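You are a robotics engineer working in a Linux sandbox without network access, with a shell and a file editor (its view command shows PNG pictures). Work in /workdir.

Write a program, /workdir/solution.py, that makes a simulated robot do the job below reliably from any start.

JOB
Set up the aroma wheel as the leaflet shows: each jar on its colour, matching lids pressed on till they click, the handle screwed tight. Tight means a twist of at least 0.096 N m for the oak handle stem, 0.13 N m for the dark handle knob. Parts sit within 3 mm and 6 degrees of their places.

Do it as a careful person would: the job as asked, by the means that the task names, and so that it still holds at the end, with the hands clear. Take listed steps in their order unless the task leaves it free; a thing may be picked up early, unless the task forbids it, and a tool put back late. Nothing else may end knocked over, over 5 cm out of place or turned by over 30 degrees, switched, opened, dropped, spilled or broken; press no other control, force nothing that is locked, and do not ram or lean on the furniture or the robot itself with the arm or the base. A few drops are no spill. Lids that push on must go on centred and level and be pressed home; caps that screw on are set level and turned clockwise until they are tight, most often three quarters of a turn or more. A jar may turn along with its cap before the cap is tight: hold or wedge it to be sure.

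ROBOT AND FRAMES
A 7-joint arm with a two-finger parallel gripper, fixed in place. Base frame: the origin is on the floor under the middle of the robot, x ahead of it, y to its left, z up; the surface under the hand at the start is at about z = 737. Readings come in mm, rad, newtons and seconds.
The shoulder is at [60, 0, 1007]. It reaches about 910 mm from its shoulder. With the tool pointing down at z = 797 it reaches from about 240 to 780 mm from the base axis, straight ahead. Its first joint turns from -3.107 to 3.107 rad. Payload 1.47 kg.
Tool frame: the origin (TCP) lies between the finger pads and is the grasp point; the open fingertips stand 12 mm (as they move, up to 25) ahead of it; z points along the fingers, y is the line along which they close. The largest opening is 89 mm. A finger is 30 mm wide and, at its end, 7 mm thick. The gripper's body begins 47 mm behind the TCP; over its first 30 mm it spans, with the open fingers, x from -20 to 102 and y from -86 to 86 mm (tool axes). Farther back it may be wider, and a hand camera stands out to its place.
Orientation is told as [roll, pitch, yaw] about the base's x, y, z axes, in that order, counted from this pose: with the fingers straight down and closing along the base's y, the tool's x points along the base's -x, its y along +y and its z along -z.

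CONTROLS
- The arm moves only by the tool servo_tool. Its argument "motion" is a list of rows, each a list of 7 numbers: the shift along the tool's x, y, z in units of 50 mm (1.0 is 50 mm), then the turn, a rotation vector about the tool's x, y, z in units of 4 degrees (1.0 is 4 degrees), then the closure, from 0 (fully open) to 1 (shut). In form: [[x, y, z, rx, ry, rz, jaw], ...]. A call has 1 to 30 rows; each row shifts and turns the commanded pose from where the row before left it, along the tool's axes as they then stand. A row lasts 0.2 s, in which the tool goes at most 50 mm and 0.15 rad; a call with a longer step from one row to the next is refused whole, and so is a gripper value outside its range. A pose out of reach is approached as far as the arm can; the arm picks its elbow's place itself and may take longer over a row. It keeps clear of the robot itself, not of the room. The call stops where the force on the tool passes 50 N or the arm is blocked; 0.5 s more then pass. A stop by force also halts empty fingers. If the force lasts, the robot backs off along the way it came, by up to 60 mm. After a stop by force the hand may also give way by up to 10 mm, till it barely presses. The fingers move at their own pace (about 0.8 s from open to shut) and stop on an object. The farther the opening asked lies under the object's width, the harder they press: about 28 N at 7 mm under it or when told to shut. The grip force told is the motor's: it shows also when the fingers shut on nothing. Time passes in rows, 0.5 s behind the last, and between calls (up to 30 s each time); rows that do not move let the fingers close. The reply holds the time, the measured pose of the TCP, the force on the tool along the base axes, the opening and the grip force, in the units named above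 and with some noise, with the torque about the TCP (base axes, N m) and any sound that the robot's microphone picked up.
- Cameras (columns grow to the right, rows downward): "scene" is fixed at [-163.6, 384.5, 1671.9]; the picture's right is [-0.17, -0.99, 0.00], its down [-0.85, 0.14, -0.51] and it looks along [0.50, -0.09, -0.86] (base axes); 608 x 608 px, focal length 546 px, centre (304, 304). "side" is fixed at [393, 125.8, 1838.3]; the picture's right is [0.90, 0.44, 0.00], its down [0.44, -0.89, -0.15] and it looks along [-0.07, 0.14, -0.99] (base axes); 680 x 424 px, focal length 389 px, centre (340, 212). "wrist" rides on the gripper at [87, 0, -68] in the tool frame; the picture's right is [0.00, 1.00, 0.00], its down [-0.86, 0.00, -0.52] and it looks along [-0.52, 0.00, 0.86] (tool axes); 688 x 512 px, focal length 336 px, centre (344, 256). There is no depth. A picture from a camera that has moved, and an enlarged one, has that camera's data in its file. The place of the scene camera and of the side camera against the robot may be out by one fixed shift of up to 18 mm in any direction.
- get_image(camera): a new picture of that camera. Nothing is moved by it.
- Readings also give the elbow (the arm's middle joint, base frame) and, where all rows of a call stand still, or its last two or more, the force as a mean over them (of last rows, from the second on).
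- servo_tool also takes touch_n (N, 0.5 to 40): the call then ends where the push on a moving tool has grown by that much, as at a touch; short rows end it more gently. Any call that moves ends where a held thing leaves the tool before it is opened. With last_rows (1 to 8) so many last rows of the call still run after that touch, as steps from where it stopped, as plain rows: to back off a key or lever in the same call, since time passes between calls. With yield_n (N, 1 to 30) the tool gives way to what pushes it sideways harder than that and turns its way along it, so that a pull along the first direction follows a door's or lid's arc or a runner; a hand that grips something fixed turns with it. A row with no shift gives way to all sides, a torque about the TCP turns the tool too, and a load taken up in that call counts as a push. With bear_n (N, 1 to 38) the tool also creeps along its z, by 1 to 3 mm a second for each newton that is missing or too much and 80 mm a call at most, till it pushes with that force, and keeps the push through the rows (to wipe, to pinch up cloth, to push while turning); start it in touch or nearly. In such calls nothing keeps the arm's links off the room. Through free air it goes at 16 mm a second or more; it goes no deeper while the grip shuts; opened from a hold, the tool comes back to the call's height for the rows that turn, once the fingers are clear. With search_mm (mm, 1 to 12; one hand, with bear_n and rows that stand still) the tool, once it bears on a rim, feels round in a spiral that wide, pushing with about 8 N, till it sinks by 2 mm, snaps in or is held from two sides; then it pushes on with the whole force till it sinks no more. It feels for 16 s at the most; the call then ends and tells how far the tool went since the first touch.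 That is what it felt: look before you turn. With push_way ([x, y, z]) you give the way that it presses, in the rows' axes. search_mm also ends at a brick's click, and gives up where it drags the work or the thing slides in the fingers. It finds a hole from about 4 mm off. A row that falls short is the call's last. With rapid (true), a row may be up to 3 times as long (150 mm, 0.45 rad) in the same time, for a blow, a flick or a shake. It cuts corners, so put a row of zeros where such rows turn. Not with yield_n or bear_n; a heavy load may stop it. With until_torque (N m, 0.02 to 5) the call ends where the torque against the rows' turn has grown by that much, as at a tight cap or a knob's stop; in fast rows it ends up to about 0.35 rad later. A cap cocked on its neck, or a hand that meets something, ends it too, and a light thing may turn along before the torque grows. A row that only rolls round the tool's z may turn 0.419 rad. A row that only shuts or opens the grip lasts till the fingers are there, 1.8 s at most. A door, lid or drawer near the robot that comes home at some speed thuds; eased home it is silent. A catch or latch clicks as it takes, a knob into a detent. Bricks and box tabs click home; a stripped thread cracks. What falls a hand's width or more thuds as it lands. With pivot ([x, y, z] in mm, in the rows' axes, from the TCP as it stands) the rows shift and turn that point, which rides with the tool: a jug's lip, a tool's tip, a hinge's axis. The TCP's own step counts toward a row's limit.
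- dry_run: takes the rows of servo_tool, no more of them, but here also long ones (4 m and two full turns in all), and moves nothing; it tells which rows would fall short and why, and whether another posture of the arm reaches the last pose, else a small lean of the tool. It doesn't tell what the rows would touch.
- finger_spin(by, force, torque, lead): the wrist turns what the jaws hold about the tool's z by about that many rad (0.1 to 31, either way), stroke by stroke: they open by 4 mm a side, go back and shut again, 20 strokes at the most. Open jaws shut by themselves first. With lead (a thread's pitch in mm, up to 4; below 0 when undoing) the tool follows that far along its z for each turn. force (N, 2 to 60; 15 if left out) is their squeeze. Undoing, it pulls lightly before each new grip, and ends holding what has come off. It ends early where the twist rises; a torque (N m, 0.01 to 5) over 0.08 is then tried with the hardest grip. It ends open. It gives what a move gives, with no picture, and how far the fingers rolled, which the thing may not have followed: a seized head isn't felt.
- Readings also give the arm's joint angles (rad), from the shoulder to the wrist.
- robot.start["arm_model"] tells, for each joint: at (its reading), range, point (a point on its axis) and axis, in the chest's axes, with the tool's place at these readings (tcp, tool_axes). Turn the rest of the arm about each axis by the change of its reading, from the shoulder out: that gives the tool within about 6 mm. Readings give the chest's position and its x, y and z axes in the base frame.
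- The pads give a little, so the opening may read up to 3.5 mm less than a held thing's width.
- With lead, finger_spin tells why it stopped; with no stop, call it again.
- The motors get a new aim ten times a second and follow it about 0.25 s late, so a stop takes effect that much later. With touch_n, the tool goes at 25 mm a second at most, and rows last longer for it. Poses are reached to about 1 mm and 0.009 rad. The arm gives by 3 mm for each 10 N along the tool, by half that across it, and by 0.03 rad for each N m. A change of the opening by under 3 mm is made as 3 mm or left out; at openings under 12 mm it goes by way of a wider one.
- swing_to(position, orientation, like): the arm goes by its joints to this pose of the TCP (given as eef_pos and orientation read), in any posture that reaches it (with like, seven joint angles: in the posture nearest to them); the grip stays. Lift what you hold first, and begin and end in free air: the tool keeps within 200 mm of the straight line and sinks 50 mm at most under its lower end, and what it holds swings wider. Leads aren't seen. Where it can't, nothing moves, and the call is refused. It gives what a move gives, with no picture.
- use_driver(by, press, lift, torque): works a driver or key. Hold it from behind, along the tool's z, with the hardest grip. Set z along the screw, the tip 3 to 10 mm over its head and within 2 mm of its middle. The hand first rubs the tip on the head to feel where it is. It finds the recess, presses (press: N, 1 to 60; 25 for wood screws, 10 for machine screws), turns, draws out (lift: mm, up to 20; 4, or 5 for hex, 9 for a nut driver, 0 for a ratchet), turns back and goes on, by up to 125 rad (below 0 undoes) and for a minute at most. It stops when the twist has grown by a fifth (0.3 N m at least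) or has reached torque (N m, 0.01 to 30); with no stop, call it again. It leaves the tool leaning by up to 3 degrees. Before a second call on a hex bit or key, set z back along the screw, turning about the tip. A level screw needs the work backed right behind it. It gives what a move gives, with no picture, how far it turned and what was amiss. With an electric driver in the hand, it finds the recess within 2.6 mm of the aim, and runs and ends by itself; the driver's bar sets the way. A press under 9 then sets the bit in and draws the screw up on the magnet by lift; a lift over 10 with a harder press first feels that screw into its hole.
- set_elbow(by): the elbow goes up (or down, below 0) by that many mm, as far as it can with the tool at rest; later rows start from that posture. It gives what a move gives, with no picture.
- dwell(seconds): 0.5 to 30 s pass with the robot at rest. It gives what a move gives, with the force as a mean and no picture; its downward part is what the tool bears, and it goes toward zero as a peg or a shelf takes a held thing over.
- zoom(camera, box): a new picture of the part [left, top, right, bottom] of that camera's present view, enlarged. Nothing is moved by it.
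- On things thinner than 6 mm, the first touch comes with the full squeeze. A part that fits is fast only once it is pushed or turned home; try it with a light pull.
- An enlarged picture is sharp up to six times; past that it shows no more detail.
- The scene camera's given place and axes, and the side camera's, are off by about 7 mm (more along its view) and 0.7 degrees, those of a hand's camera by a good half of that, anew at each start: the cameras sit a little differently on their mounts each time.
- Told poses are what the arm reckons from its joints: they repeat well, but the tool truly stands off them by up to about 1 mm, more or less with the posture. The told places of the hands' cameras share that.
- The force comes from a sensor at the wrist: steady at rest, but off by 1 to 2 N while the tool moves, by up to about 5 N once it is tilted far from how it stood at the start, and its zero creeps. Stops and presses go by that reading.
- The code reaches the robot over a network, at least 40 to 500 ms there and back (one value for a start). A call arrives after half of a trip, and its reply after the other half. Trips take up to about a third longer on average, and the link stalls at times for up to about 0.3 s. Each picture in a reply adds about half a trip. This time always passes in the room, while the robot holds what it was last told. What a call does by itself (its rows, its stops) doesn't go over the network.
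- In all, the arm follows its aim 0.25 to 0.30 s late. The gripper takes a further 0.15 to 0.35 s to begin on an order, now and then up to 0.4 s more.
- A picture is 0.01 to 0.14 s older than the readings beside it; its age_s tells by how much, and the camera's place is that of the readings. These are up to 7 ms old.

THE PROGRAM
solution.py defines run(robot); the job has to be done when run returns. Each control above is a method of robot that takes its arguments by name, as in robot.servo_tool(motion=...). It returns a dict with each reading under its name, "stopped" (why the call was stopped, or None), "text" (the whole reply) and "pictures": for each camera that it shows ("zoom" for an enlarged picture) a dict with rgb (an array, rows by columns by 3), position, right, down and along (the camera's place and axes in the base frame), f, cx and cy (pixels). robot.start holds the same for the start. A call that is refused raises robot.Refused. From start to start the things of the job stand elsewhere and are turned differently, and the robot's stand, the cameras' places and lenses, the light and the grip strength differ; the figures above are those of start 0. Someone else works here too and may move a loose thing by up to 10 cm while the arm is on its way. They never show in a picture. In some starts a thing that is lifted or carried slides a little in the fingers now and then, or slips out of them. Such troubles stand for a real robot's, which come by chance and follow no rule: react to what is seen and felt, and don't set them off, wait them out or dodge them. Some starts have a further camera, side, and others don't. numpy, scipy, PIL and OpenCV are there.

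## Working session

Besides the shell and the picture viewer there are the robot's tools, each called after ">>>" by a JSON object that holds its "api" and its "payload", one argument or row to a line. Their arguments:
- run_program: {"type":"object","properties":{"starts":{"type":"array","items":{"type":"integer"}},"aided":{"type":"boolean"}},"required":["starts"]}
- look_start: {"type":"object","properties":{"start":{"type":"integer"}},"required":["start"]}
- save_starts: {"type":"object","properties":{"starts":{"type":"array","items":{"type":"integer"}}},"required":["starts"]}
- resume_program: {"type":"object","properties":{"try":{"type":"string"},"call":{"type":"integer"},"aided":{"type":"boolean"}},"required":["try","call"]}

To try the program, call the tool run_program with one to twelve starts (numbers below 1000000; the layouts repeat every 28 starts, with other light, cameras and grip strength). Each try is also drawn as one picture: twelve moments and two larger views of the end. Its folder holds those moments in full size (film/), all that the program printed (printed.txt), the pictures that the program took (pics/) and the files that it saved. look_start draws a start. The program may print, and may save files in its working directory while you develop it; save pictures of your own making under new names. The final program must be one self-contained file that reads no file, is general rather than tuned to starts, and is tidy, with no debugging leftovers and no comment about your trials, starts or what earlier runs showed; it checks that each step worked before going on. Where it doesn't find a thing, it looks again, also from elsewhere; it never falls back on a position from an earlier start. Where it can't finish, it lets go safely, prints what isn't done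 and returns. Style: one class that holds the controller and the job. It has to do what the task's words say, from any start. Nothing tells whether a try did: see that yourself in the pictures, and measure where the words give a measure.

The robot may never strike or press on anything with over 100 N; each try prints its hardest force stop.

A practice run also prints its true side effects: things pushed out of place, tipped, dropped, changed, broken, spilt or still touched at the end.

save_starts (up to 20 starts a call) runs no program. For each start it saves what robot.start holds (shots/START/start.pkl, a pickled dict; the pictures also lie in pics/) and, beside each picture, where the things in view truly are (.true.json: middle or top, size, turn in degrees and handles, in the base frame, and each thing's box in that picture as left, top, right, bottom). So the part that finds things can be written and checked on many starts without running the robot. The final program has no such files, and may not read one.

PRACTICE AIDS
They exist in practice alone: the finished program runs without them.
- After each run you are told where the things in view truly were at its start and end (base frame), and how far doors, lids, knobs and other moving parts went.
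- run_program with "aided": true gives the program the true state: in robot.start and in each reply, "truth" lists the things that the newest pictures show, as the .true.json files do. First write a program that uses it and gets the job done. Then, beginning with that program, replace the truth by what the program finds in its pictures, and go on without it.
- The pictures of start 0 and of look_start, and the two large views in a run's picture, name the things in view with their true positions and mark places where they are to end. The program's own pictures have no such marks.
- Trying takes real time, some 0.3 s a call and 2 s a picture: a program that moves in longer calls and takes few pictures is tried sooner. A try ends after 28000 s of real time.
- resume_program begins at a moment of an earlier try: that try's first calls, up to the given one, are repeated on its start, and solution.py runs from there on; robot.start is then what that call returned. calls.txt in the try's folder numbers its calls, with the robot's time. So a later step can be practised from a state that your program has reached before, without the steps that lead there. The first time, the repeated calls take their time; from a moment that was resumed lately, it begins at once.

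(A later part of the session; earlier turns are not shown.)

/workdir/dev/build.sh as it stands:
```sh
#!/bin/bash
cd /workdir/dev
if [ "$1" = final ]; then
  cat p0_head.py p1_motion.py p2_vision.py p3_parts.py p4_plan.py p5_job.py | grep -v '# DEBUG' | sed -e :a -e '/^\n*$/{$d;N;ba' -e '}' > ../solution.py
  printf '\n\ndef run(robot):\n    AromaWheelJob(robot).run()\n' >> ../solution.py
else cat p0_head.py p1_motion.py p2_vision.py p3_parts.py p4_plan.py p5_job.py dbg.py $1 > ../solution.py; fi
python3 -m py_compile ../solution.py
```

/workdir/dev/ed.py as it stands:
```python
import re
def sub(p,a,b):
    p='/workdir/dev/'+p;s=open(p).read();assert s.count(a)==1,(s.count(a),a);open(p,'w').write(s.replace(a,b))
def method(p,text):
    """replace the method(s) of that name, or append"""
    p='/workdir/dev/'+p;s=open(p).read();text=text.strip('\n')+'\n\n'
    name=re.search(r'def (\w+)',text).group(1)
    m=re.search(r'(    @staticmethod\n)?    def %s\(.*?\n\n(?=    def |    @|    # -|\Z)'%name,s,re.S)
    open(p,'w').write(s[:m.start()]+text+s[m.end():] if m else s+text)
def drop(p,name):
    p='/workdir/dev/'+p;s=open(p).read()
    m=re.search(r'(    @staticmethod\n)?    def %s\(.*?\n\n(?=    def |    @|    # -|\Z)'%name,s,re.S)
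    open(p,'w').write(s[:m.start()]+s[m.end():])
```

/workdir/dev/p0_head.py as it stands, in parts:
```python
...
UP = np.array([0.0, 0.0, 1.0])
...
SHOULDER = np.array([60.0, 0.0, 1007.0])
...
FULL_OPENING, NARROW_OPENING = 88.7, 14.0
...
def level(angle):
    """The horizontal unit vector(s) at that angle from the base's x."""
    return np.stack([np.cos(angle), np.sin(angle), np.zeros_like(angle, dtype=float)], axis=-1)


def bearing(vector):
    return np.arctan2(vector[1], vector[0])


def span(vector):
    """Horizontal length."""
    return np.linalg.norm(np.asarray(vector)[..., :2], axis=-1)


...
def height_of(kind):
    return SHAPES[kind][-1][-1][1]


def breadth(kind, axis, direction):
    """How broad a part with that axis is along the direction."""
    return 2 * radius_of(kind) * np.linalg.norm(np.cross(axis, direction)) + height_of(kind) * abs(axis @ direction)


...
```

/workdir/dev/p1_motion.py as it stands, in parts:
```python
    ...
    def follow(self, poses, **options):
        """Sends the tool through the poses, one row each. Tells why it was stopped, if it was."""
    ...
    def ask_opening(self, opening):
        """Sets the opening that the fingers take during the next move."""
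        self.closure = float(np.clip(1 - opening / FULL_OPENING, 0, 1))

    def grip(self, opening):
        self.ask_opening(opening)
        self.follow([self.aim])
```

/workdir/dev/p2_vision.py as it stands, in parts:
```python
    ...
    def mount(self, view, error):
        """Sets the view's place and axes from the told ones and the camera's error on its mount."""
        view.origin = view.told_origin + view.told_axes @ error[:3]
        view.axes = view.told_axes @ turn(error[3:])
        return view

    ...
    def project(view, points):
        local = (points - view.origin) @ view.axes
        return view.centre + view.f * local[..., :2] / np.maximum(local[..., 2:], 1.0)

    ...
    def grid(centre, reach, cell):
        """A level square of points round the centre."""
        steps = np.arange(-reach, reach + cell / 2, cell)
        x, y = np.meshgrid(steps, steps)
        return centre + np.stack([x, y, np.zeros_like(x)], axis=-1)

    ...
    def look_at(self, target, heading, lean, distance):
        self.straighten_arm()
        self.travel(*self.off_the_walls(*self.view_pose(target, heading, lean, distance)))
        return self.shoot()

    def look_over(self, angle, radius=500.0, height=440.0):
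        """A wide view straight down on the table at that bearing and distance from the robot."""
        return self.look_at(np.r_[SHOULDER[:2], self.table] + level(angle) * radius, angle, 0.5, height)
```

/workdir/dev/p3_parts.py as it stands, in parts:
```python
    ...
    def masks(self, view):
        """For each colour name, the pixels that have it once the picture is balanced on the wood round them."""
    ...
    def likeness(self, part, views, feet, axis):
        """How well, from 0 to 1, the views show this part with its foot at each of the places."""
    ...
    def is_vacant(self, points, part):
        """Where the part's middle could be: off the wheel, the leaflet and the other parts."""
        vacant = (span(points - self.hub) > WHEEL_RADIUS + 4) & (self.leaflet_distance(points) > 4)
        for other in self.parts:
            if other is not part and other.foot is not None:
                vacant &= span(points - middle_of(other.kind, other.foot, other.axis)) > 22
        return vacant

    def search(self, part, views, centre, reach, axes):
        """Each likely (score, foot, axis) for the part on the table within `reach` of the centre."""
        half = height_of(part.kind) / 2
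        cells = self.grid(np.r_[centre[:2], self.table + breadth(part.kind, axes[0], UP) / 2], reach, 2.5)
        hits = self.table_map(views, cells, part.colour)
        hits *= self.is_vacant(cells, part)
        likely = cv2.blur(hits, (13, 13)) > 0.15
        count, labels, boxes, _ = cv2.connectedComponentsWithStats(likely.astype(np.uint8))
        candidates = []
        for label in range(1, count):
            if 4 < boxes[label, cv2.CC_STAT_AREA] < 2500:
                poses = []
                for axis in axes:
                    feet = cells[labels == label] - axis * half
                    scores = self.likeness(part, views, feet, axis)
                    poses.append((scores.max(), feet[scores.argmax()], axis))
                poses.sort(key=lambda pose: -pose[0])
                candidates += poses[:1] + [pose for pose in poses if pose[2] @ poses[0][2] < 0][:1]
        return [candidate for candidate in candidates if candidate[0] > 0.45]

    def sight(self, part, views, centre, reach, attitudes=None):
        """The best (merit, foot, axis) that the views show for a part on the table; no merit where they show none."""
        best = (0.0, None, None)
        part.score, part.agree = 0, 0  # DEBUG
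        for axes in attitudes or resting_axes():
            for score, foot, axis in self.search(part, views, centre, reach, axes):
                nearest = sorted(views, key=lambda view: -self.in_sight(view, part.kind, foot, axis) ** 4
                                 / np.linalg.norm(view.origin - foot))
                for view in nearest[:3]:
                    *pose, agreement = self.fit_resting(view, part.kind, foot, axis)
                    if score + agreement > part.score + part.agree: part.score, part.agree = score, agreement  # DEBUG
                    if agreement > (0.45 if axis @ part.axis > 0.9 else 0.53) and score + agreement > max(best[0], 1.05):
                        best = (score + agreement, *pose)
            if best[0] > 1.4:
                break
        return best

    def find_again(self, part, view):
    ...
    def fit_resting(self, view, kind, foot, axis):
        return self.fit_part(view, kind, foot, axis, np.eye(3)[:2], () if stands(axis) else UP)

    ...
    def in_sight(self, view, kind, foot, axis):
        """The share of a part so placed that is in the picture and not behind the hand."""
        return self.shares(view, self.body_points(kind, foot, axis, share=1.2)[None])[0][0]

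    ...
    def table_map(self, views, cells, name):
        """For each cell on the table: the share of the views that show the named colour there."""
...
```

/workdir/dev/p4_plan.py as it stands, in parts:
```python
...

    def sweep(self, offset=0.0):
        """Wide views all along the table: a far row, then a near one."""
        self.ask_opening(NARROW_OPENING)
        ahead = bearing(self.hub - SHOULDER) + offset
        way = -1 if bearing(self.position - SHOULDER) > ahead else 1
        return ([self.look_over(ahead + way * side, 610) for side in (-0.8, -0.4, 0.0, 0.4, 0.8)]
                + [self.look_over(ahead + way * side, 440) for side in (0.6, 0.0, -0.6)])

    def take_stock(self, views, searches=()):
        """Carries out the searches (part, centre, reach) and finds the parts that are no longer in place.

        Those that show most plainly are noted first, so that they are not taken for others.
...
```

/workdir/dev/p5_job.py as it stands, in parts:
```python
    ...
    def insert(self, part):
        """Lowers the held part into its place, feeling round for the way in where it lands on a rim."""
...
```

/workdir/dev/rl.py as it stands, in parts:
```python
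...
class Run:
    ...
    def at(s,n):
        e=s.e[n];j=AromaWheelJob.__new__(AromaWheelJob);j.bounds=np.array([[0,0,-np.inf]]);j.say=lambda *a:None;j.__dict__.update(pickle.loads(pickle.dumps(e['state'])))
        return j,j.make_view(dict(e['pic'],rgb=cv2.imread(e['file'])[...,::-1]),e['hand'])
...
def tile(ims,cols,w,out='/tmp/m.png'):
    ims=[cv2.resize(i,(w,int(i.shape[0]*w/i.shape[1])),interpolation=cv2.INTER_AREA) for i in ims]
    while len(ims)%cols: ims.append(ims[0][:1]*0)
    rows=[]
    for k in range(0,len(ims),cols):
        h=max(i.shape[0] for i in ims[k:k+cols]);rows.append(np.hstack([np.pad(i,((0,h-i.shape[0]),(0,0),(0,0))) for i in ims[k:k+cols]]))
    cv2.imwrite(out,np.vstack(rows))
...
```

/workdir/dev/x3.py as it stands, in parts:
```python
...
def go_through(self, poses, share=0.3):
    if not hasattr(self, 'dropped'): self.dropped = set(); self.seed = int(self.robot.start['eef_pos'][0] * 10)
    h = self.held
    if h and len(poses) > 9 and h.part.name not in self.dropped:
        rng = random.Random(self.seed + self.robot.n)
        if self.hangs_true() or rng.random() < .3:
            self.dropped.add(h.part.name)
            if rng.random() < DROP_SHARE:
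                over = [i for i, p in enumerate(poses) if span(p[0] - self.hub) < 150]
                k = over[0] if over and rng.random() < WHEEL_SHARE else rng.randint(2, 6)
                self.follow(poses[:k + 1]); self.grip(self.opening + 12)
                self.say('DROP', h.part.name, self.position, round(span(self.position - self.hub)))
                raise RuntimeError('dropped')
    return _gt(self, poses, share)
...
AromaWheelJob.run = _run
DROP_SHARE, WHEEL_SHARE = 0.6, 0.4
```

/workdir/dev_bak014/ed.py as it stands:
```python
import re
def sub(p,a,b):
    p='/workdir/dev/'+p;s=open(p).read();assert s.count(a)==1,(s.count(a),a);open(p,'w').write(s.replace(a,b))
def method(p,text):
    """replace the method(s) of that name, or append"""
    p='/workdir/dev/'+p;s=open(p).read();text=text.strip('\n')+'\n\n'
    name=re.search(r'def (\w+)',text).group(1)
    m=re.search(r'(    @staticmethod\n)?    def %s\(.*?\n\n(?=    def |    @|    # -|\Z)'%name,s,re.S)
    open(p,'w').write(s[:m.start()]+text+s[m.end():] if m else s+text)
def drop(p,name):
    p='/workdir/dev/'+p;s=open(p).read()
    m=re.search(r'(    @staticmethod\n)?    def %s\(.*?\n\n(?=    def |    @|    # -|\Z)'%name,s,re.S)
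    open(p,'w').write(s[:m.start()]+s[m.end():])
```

View /tmp/m.png

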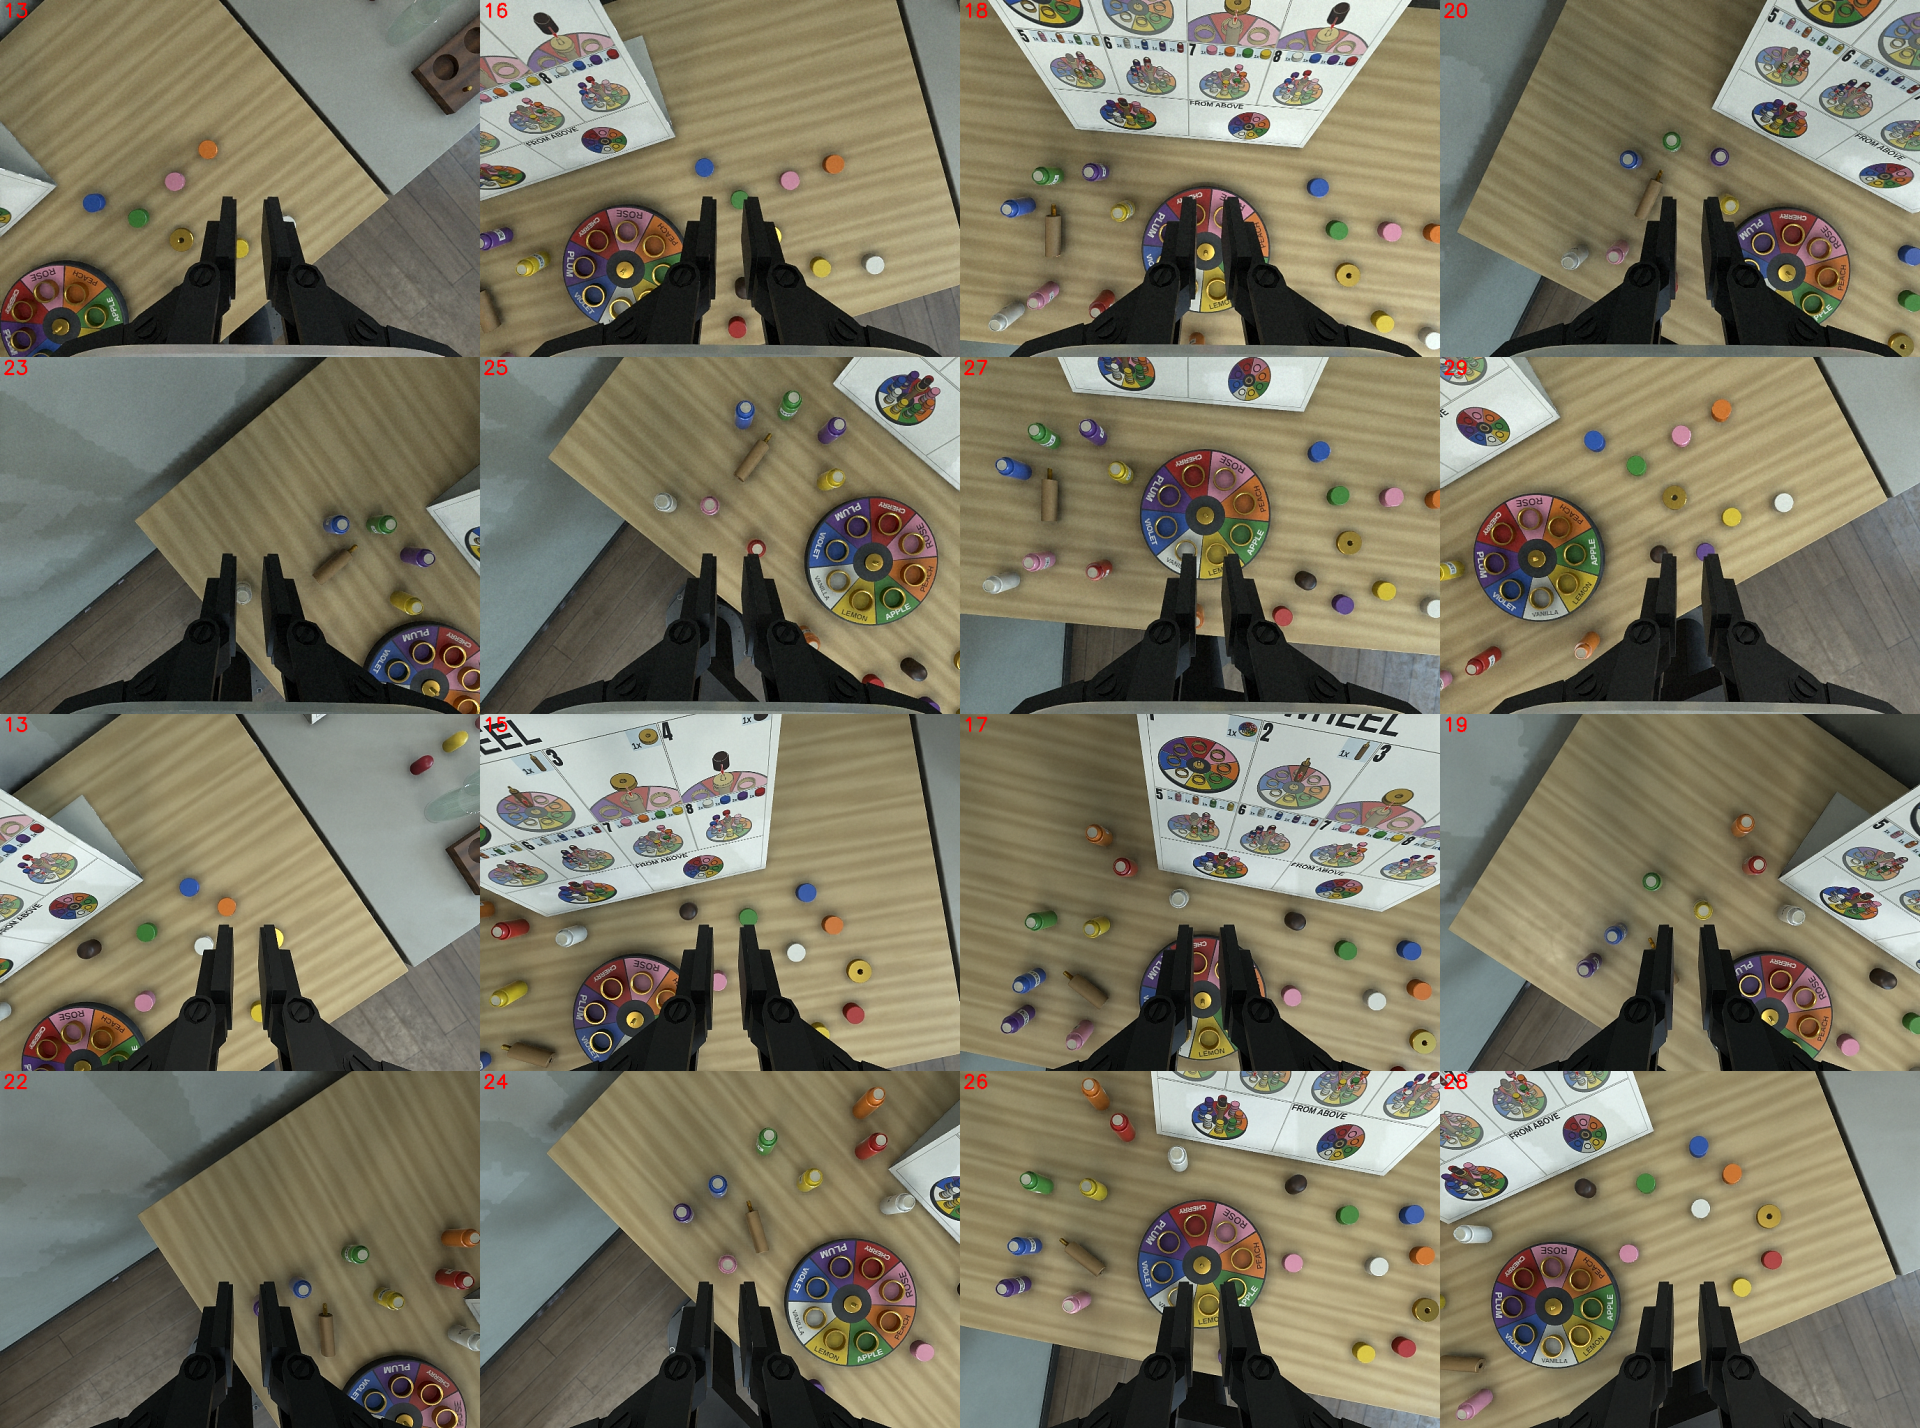

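```bash
cd /workdir; rm -f /tmp/m.png; cat > /tmp/a.py <<'E'
import sys;sys.path.insert(0,'/workdir/dev')
from rl import *
ims=[]
for d,name,pos,ns in (('014_start25','white jar',(638,173),(15,17,19,24,26,28)),('014_start7','dark knob',None,(25,27,29)),('014_start4','red jar',(418,101),None)):
    R=Run('/workdir/runs/'+d);later=sorted(R.e)[14];j,_=R.at(later)
    p=next(p for p in j.parts if p.name==name)
    if pos is None:
        pos=[q.foot for n in sorted(R.e) for q in R.e[n]['state']['parts'] if q.name==name and q.foot is not None and not q.fitted][-1][:2]
    foot=np.r_[pos,j.table]
    for n in ns or sorted(R.e)[5:13]:
        v=j.mount(R.at(n)[1],j.camera_error)
        if j.in_sight(v,p.kind,foot,UP)<.5: continue
        m=j.masks(v);c=j.project(v,foot+UP*20).astype(int);x,y=np.clip(c-30,0,None)
        a=np.clip(v.rgb[y:y+60,x:x+60,::-1]*1.2,0,255).astype(np.uint8);b=np.dstack([m['white'],m['wood'],m[p.colour]])[y:y+60,x:x+60]*200
        ims.append(cv2.resize(np.vstack([a,b]),(160,320),interpolation=cv2.INTER_NEAREST))
        print(d,n,'%.2f %.2f'%(j.likeness(p,[v],foot[None],UP)[0],j.fit_resting(v,p.kind,foot,UP)[2]),v.rgb[c[1],c[0]],v.rgb[y+3,x+3])
tile(ims,12,160)
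E
python3 /tmp/a.py
```

```text
014_start25 15 1.00 0.77 [105.12 113.93 113.81] [83.86 77.3  58.41]
014_start25 17 1.00 0.60 [118.42 122.23 109.59] [89.   81.16 59.4 ]
014_start25 19 0.88 0.62 [ 98.88 100.95  94.13] [107.87  98.36  73.05]
014_start25 24 0.77 0.62 [113.02 114.4  102.42] [111.5  102.18  75.73]
014_start25 26 1.00 0.68 [144.72 152.41 144.04] [97.48 88.52 64.02]
014_start25 28 1.00 0.80 [156.16 170.35 170.81] [125.5  132.04 128.18]
014_start7 25 0.98 0.84 [33.15 30.39 27.01] [120.28 109.43  79.84]
014_start7 27 1.00 0.84 [49.46 45.64 40.28] [122.32 110.65  80.84]
014_start7 29 0.00 0.54 [52.9  44.97 39.01] [119.36 106.61  77.67]
014_start4 25 0.87 0.50 [74.9  27.66 17.05] [114.45  99.2   71.51]
014_start4 27 0.03 0.60 [88.27 53.45 49.5 ] [135.39 119.39  88.52]
014_start4 29 0.87 0.55 [110.09  55.31  46.85] [94.02 81.08 59.13]
```

View /tmp/m.png

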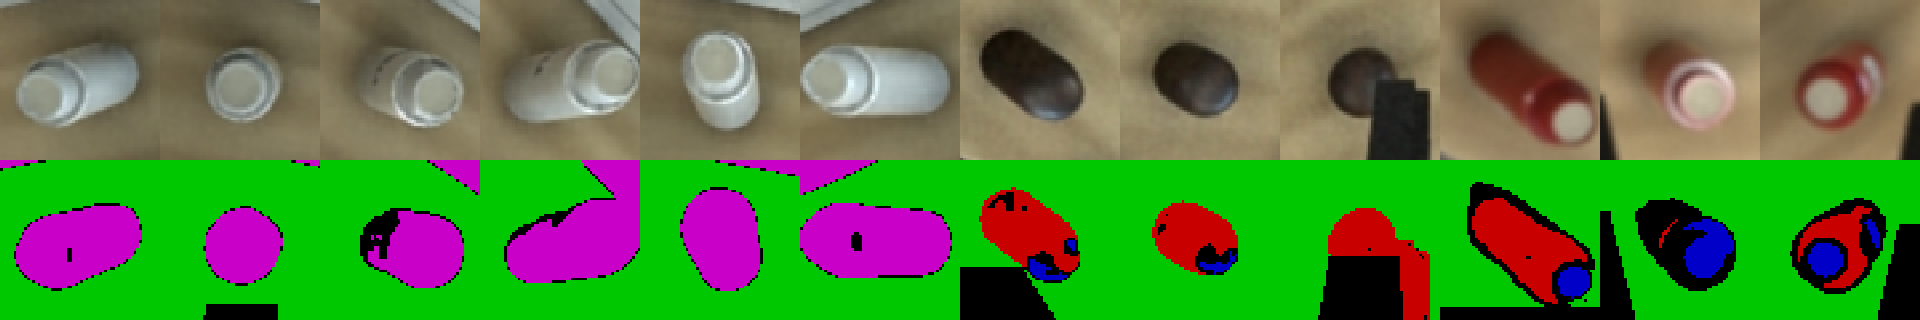

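```bash
cd /workdir; python3 - <<'E'
import sys;sys.path.insert(0,'/workdir/dev')
from ed import *
method('p3_parts.py','''
    def search(self, part, views, centre, reach, axes):
        """Each likely (score, foot, axis) for the part on the table within `reach` of the centre."""
        half = height_of(part.kind) / 2
        cells = self.grid(np.r_[centre[:2], self.table + breadth(part.kind, axes[0], UP) / 2], reach, 2.5)
        hits, wood = (self.table_map(views, cells, name) for name in (part.colour, "wood"))
        blobs = (uniform_filter(hits, 11) - uniform_filter(hits, 27)) * uniform_filter(wood, 27)
        blobs *= self.is_vacant(cells, part)
        candidates = []
        for _ in range(6):
            if blobs.max() < 0.03:
                break
            near = span(cells - cells[np.unravel_index(blobs.argmax(), blobs.shape)]) < 12 + 0.7 * half
            blobs[near] = 0
            middles = cells[near][self.is_vacant(cells[near], part)]
            poses = []
            for axis in axes:
                scores = self.likeness(part, views, middles - axis * half, axis)
                poses.append((scores.max(), middles[scores.argmax()] - axis * half, axis))
            poses.sort(key=lambda pose: -pose[0])
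            candidates += poses[:1] + [pose for pose in poses if pose[2] @ poses[0][2] < 0][:1]
        return [candidate for candidate in candidates if candidate[0] > 0.45]
''')
sub('p3_parts.py','''        best = (0.0, None, None)
        part.score''','''        best, needed = (0.0, None, None), 1.05
        part.score''')
sub('p3_parts.py','max(best[0], 1.05):','max(best[0], needed):')
sub('p3_parts.py','''            if best[0] > 1.4:
                break
        return best''','''            if best[0] > 1.4:
                break
            needed = max(needed, best[0] + 0.1)
        return best''')
method('p4_plan.py','''
    def sweep(self, offset=0.0):
        """Wide views all along the table: a far row, a near one, and two along its near edge."""
        self.ask_opening(NARROW_OPENING)
        ahead = bearing(self.hub - SHOULDER) + offset
        way = -1 if bearing(self.position - SHOULDER) > ahead else 1
        return ([self.look_over(ahead + way * side, 610) for side in (-0.8, -0.4, 0.0, 0.4, 0.8)]
                + [self.look_over(ahead + way * side, 440) for side in (0.6, 0.0, -0.6)]
                + [self.look_at(self.on_table(ahead + way * side, 380), ahead - way * side * 4, 0.25, 400)
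                   for side in (-0.3, 0.3)])
''')
method('p2_vision.py','''
    def look_over(self, angle, radius=500.0, height=440.0):
        """A wide view straight down on the table."""
        return self.look_at(self.on_table(angle, radius), angle, 0.5, height)

    def on_table(self, angle, radius):
        """The point on the table at that bearing and distance from the robot."""
        return np.r_[SHOULDER[:2], self.table] + level(angle) * radius
''')
E
dev/build.sh x3.py; cat /tmp/rl.txt | OMP_NUM_THREADS=1 xargs -P2 -n4 python3 dev/stocktest.py 2>&1 | cut -c1-400
```

```text
012_start3 12 43s wall 105 
012_start0 12 44s wall 112 
012_start1 12 44s wall 98 
012_start1 519 6s wall -5 MISS white lid 0.75 0.38 None
012_start4 62 57s wall 111 weak red jar 0.46 0.68
012_start12 12 42s wall 93 
012_start6 12 43s wall 82 weak oak stem 0.62 0.70
012_start17 12 41s wall 74 
012_start7 12 50s wall 104 WRONG orange jar 0.88 0.54 [338.17  77.13 754.01] [-0.44  0.9   0.  ] [343.0, 68.0, 763.0] 0
012_start8 12 40s wall 116 
014_start10 13 48s wall 78 
012_start9 12 52s wall 85 
014_start14 13 54s wall 73 WRONG purple jar 0.90 0.53 [310.34 175.89 773.72] [ 0.  0. -1.] [309.0, 180.0, 774.0] 0
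014_start14 453 12s wall 44 
014_start16 13 43s wall 75 
014_start25 13 48s wall 120 MISS purple lid 0.71 0.34 [304.0, 9.0, 745.0]
014_start25 232 15s wall 36 MISS purple lid 0.00 0.00 [304.0, 9.0, 745.0]
014_start25 609 33s wall 37 MISS purple lid 0.00 0.00 [304.0, 9.0, 745.0]
014_start4 13 52s wall 111 weak red jar 0.52 0.60
014_start4 56 60s wall 24 weak red jar 0.62 0.56
014_start7 13 53s wall 102 weak orange jar 0.75 0.53
```

```bash
cd /workdir; rm -f /tmp/m.png; awk '$1+0>=505 && $1+0<=540' runs/012_start1/trace.txt | cut -c1-120 | grep -v travel | head -30; python3 dev/rl.py /workdir/runs/012_start1 4 480 $(awk '$1+0>=512 && $1+0<=540 && /look_over.*get_image/{printf "%s ", $1}' runs/012_start1/trace.txt | cut -d' ' -f1-8)
```

```text
505 fit>release>grip  motio=1 1066.9 [265.2,350.5,832.8] [-0.4,-0.4,0.1] [0.06,-0.03,-0.01] 43.5 0.1 [0.7,-0.0,0.6,-2.3]
506 press>move>go_through  motio=3 1068.1 [266.0,350.2,857.1] [-0.9,-0.4,-0.1] [0.04,-0.12,-0.01] 43.5 0.0 [0.7,0.1,0.7,
507 fit>press>grip  motio=1 1069.6 [266.0,350.3,857.0] [-0.7,-0.3,0.0] [0.04,-0.09,-0.01] 14.5 0.1 [0.7,0.1,0.7,-2.4] 
508 fit>press>feel  motio=11 touch=5 1071.8 [266.6,350.8,846.2] [-0.6,-0.3,0.8] [0.02,-0.07,-0.01] 14.5 0.1 [0.7,0.0,0.7
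509 persist>fit>press  motio=3 1073.0 [266.4,351.2,845.9] [-1.4,-3.1,10.8] [-0.1,-0.03,-0.01] 14.5 0.4 [0.7,0.0,0.7,-2.3
510 persist>fit>press  motio=3 1074.3 [266.8,351.3,845.6] [-4.3,-4.6,21.5] [-0.18,0.11,-0.02] 14.8 1.5 [0.7,0.0,0.7,-2.3
511 persist>fit>press  motio=3 1076.3 [266.8,350.3,844.4] [-4.2,-6.7,30.4] [-0.37,0.08,-0.01] 14.8 3.0 [0.7,0.0,0.7,-2.3
512 press>move>go_through  motio=3 1077.4 [266.0,350.5,857.2] [-0.5,-0.2,0.2] [0.03,-0.06,-0.02] 13.5 0.1 [0.7,0.1,0.7,-
513 rise>move>go_through  motio=4 1078.8 [266.0,350.6,897.4] [-0.7,-0.5,0.0] [0.07,-0.09,-0.01] 13.5 0.0 [0.7,0.1,0.9,-2
516 pick>reach_for>raise_elbow set_elbow by=150 1089.1 [266.1,350.0,832.5] [-0.9,-0.3,0.1] [0.04,-0.11,-0.02] 52.5 0.0 [
517 pick>reach_for>shoot get_image  
519 look_over>look_at>shoot get_image  
521 look_over>look_at>shoot get_image  
523 look_over>look_at>shoot get_image  
525 look_over>look_at>shoot get_image  
527 look_over>look_at>shoot get_image  
529 look_over>look_at>shoot get_image  
531 look_over>look_at>shoot get_image  
533 look_over>look_at>shoot get_image  
535 look_over>look_at>shoot get_image  
537 look_over>look_at>shoot get_image  
539 look_over>look_at>shoot get_image  
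```

View /tmp/m.png

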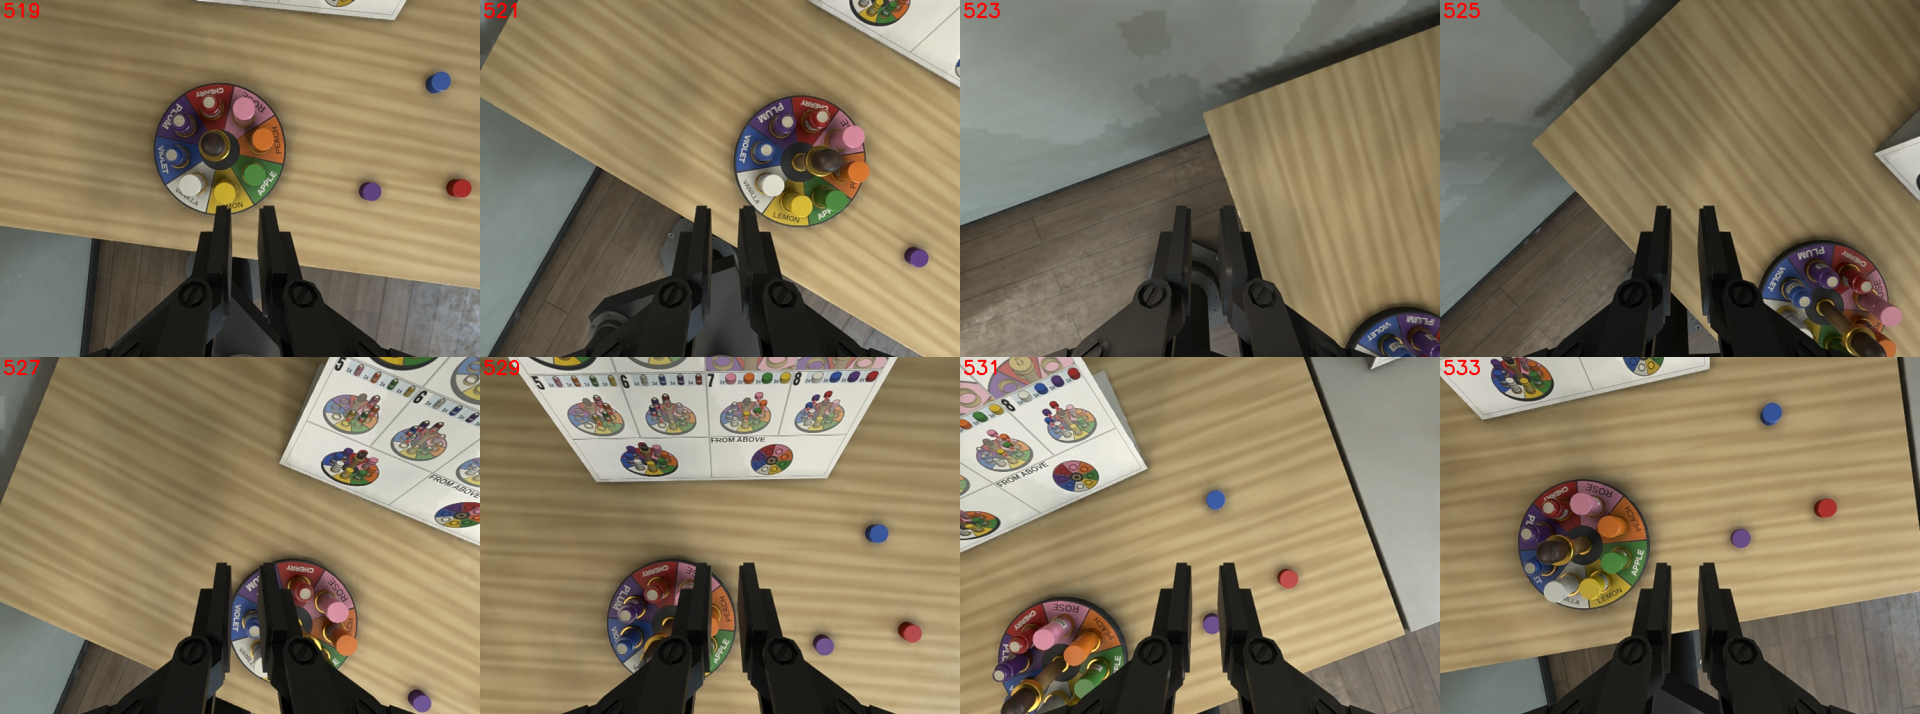

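```bash
cd /workdir; python3 - <<'E'
import sys;sys.path.insert(0,'/workdir/dev')
from ed import *
sub('p3_parts.py','''        candidates = []
        for _ in range(6):
            if blobs.max() < 0.03:''','''        candidates, least = [], max(0.03, 0.15 * blobs.max())
        for _ in range(6):
            if blobs.max() < least:''')
sub('x3.py','''span(p[0] - self.hub) < 150]''','''span(p[0] - self.hub) < 135]''')
sub('x3.py','''rng.randint(2, 6)''','''rng.randint(2, 8)''')
sub('x3.py','''                self.follow(poses[:k + 1]); self.grip(self.opening + 12)
''','''                k = min(k, 26); shut = self.closure; self.ask_opening(self.opening + 12); real = self.robot
                class Late:
                    def servo_tool(s, motion):
                        return real.servo_tool(motion=[r[:6] + [shut if i < k else r[6]] for i, r in enumerate(motion)])
                self.robot = Late(); self.follow(poses[:k + 3]); self.robot = real; self.follow([self.aim])
''')
sub('x3.py','0.6, 0.4','0.4, 0.25')
E
dev/build.sh x3.py
```

```text
(no output)
```

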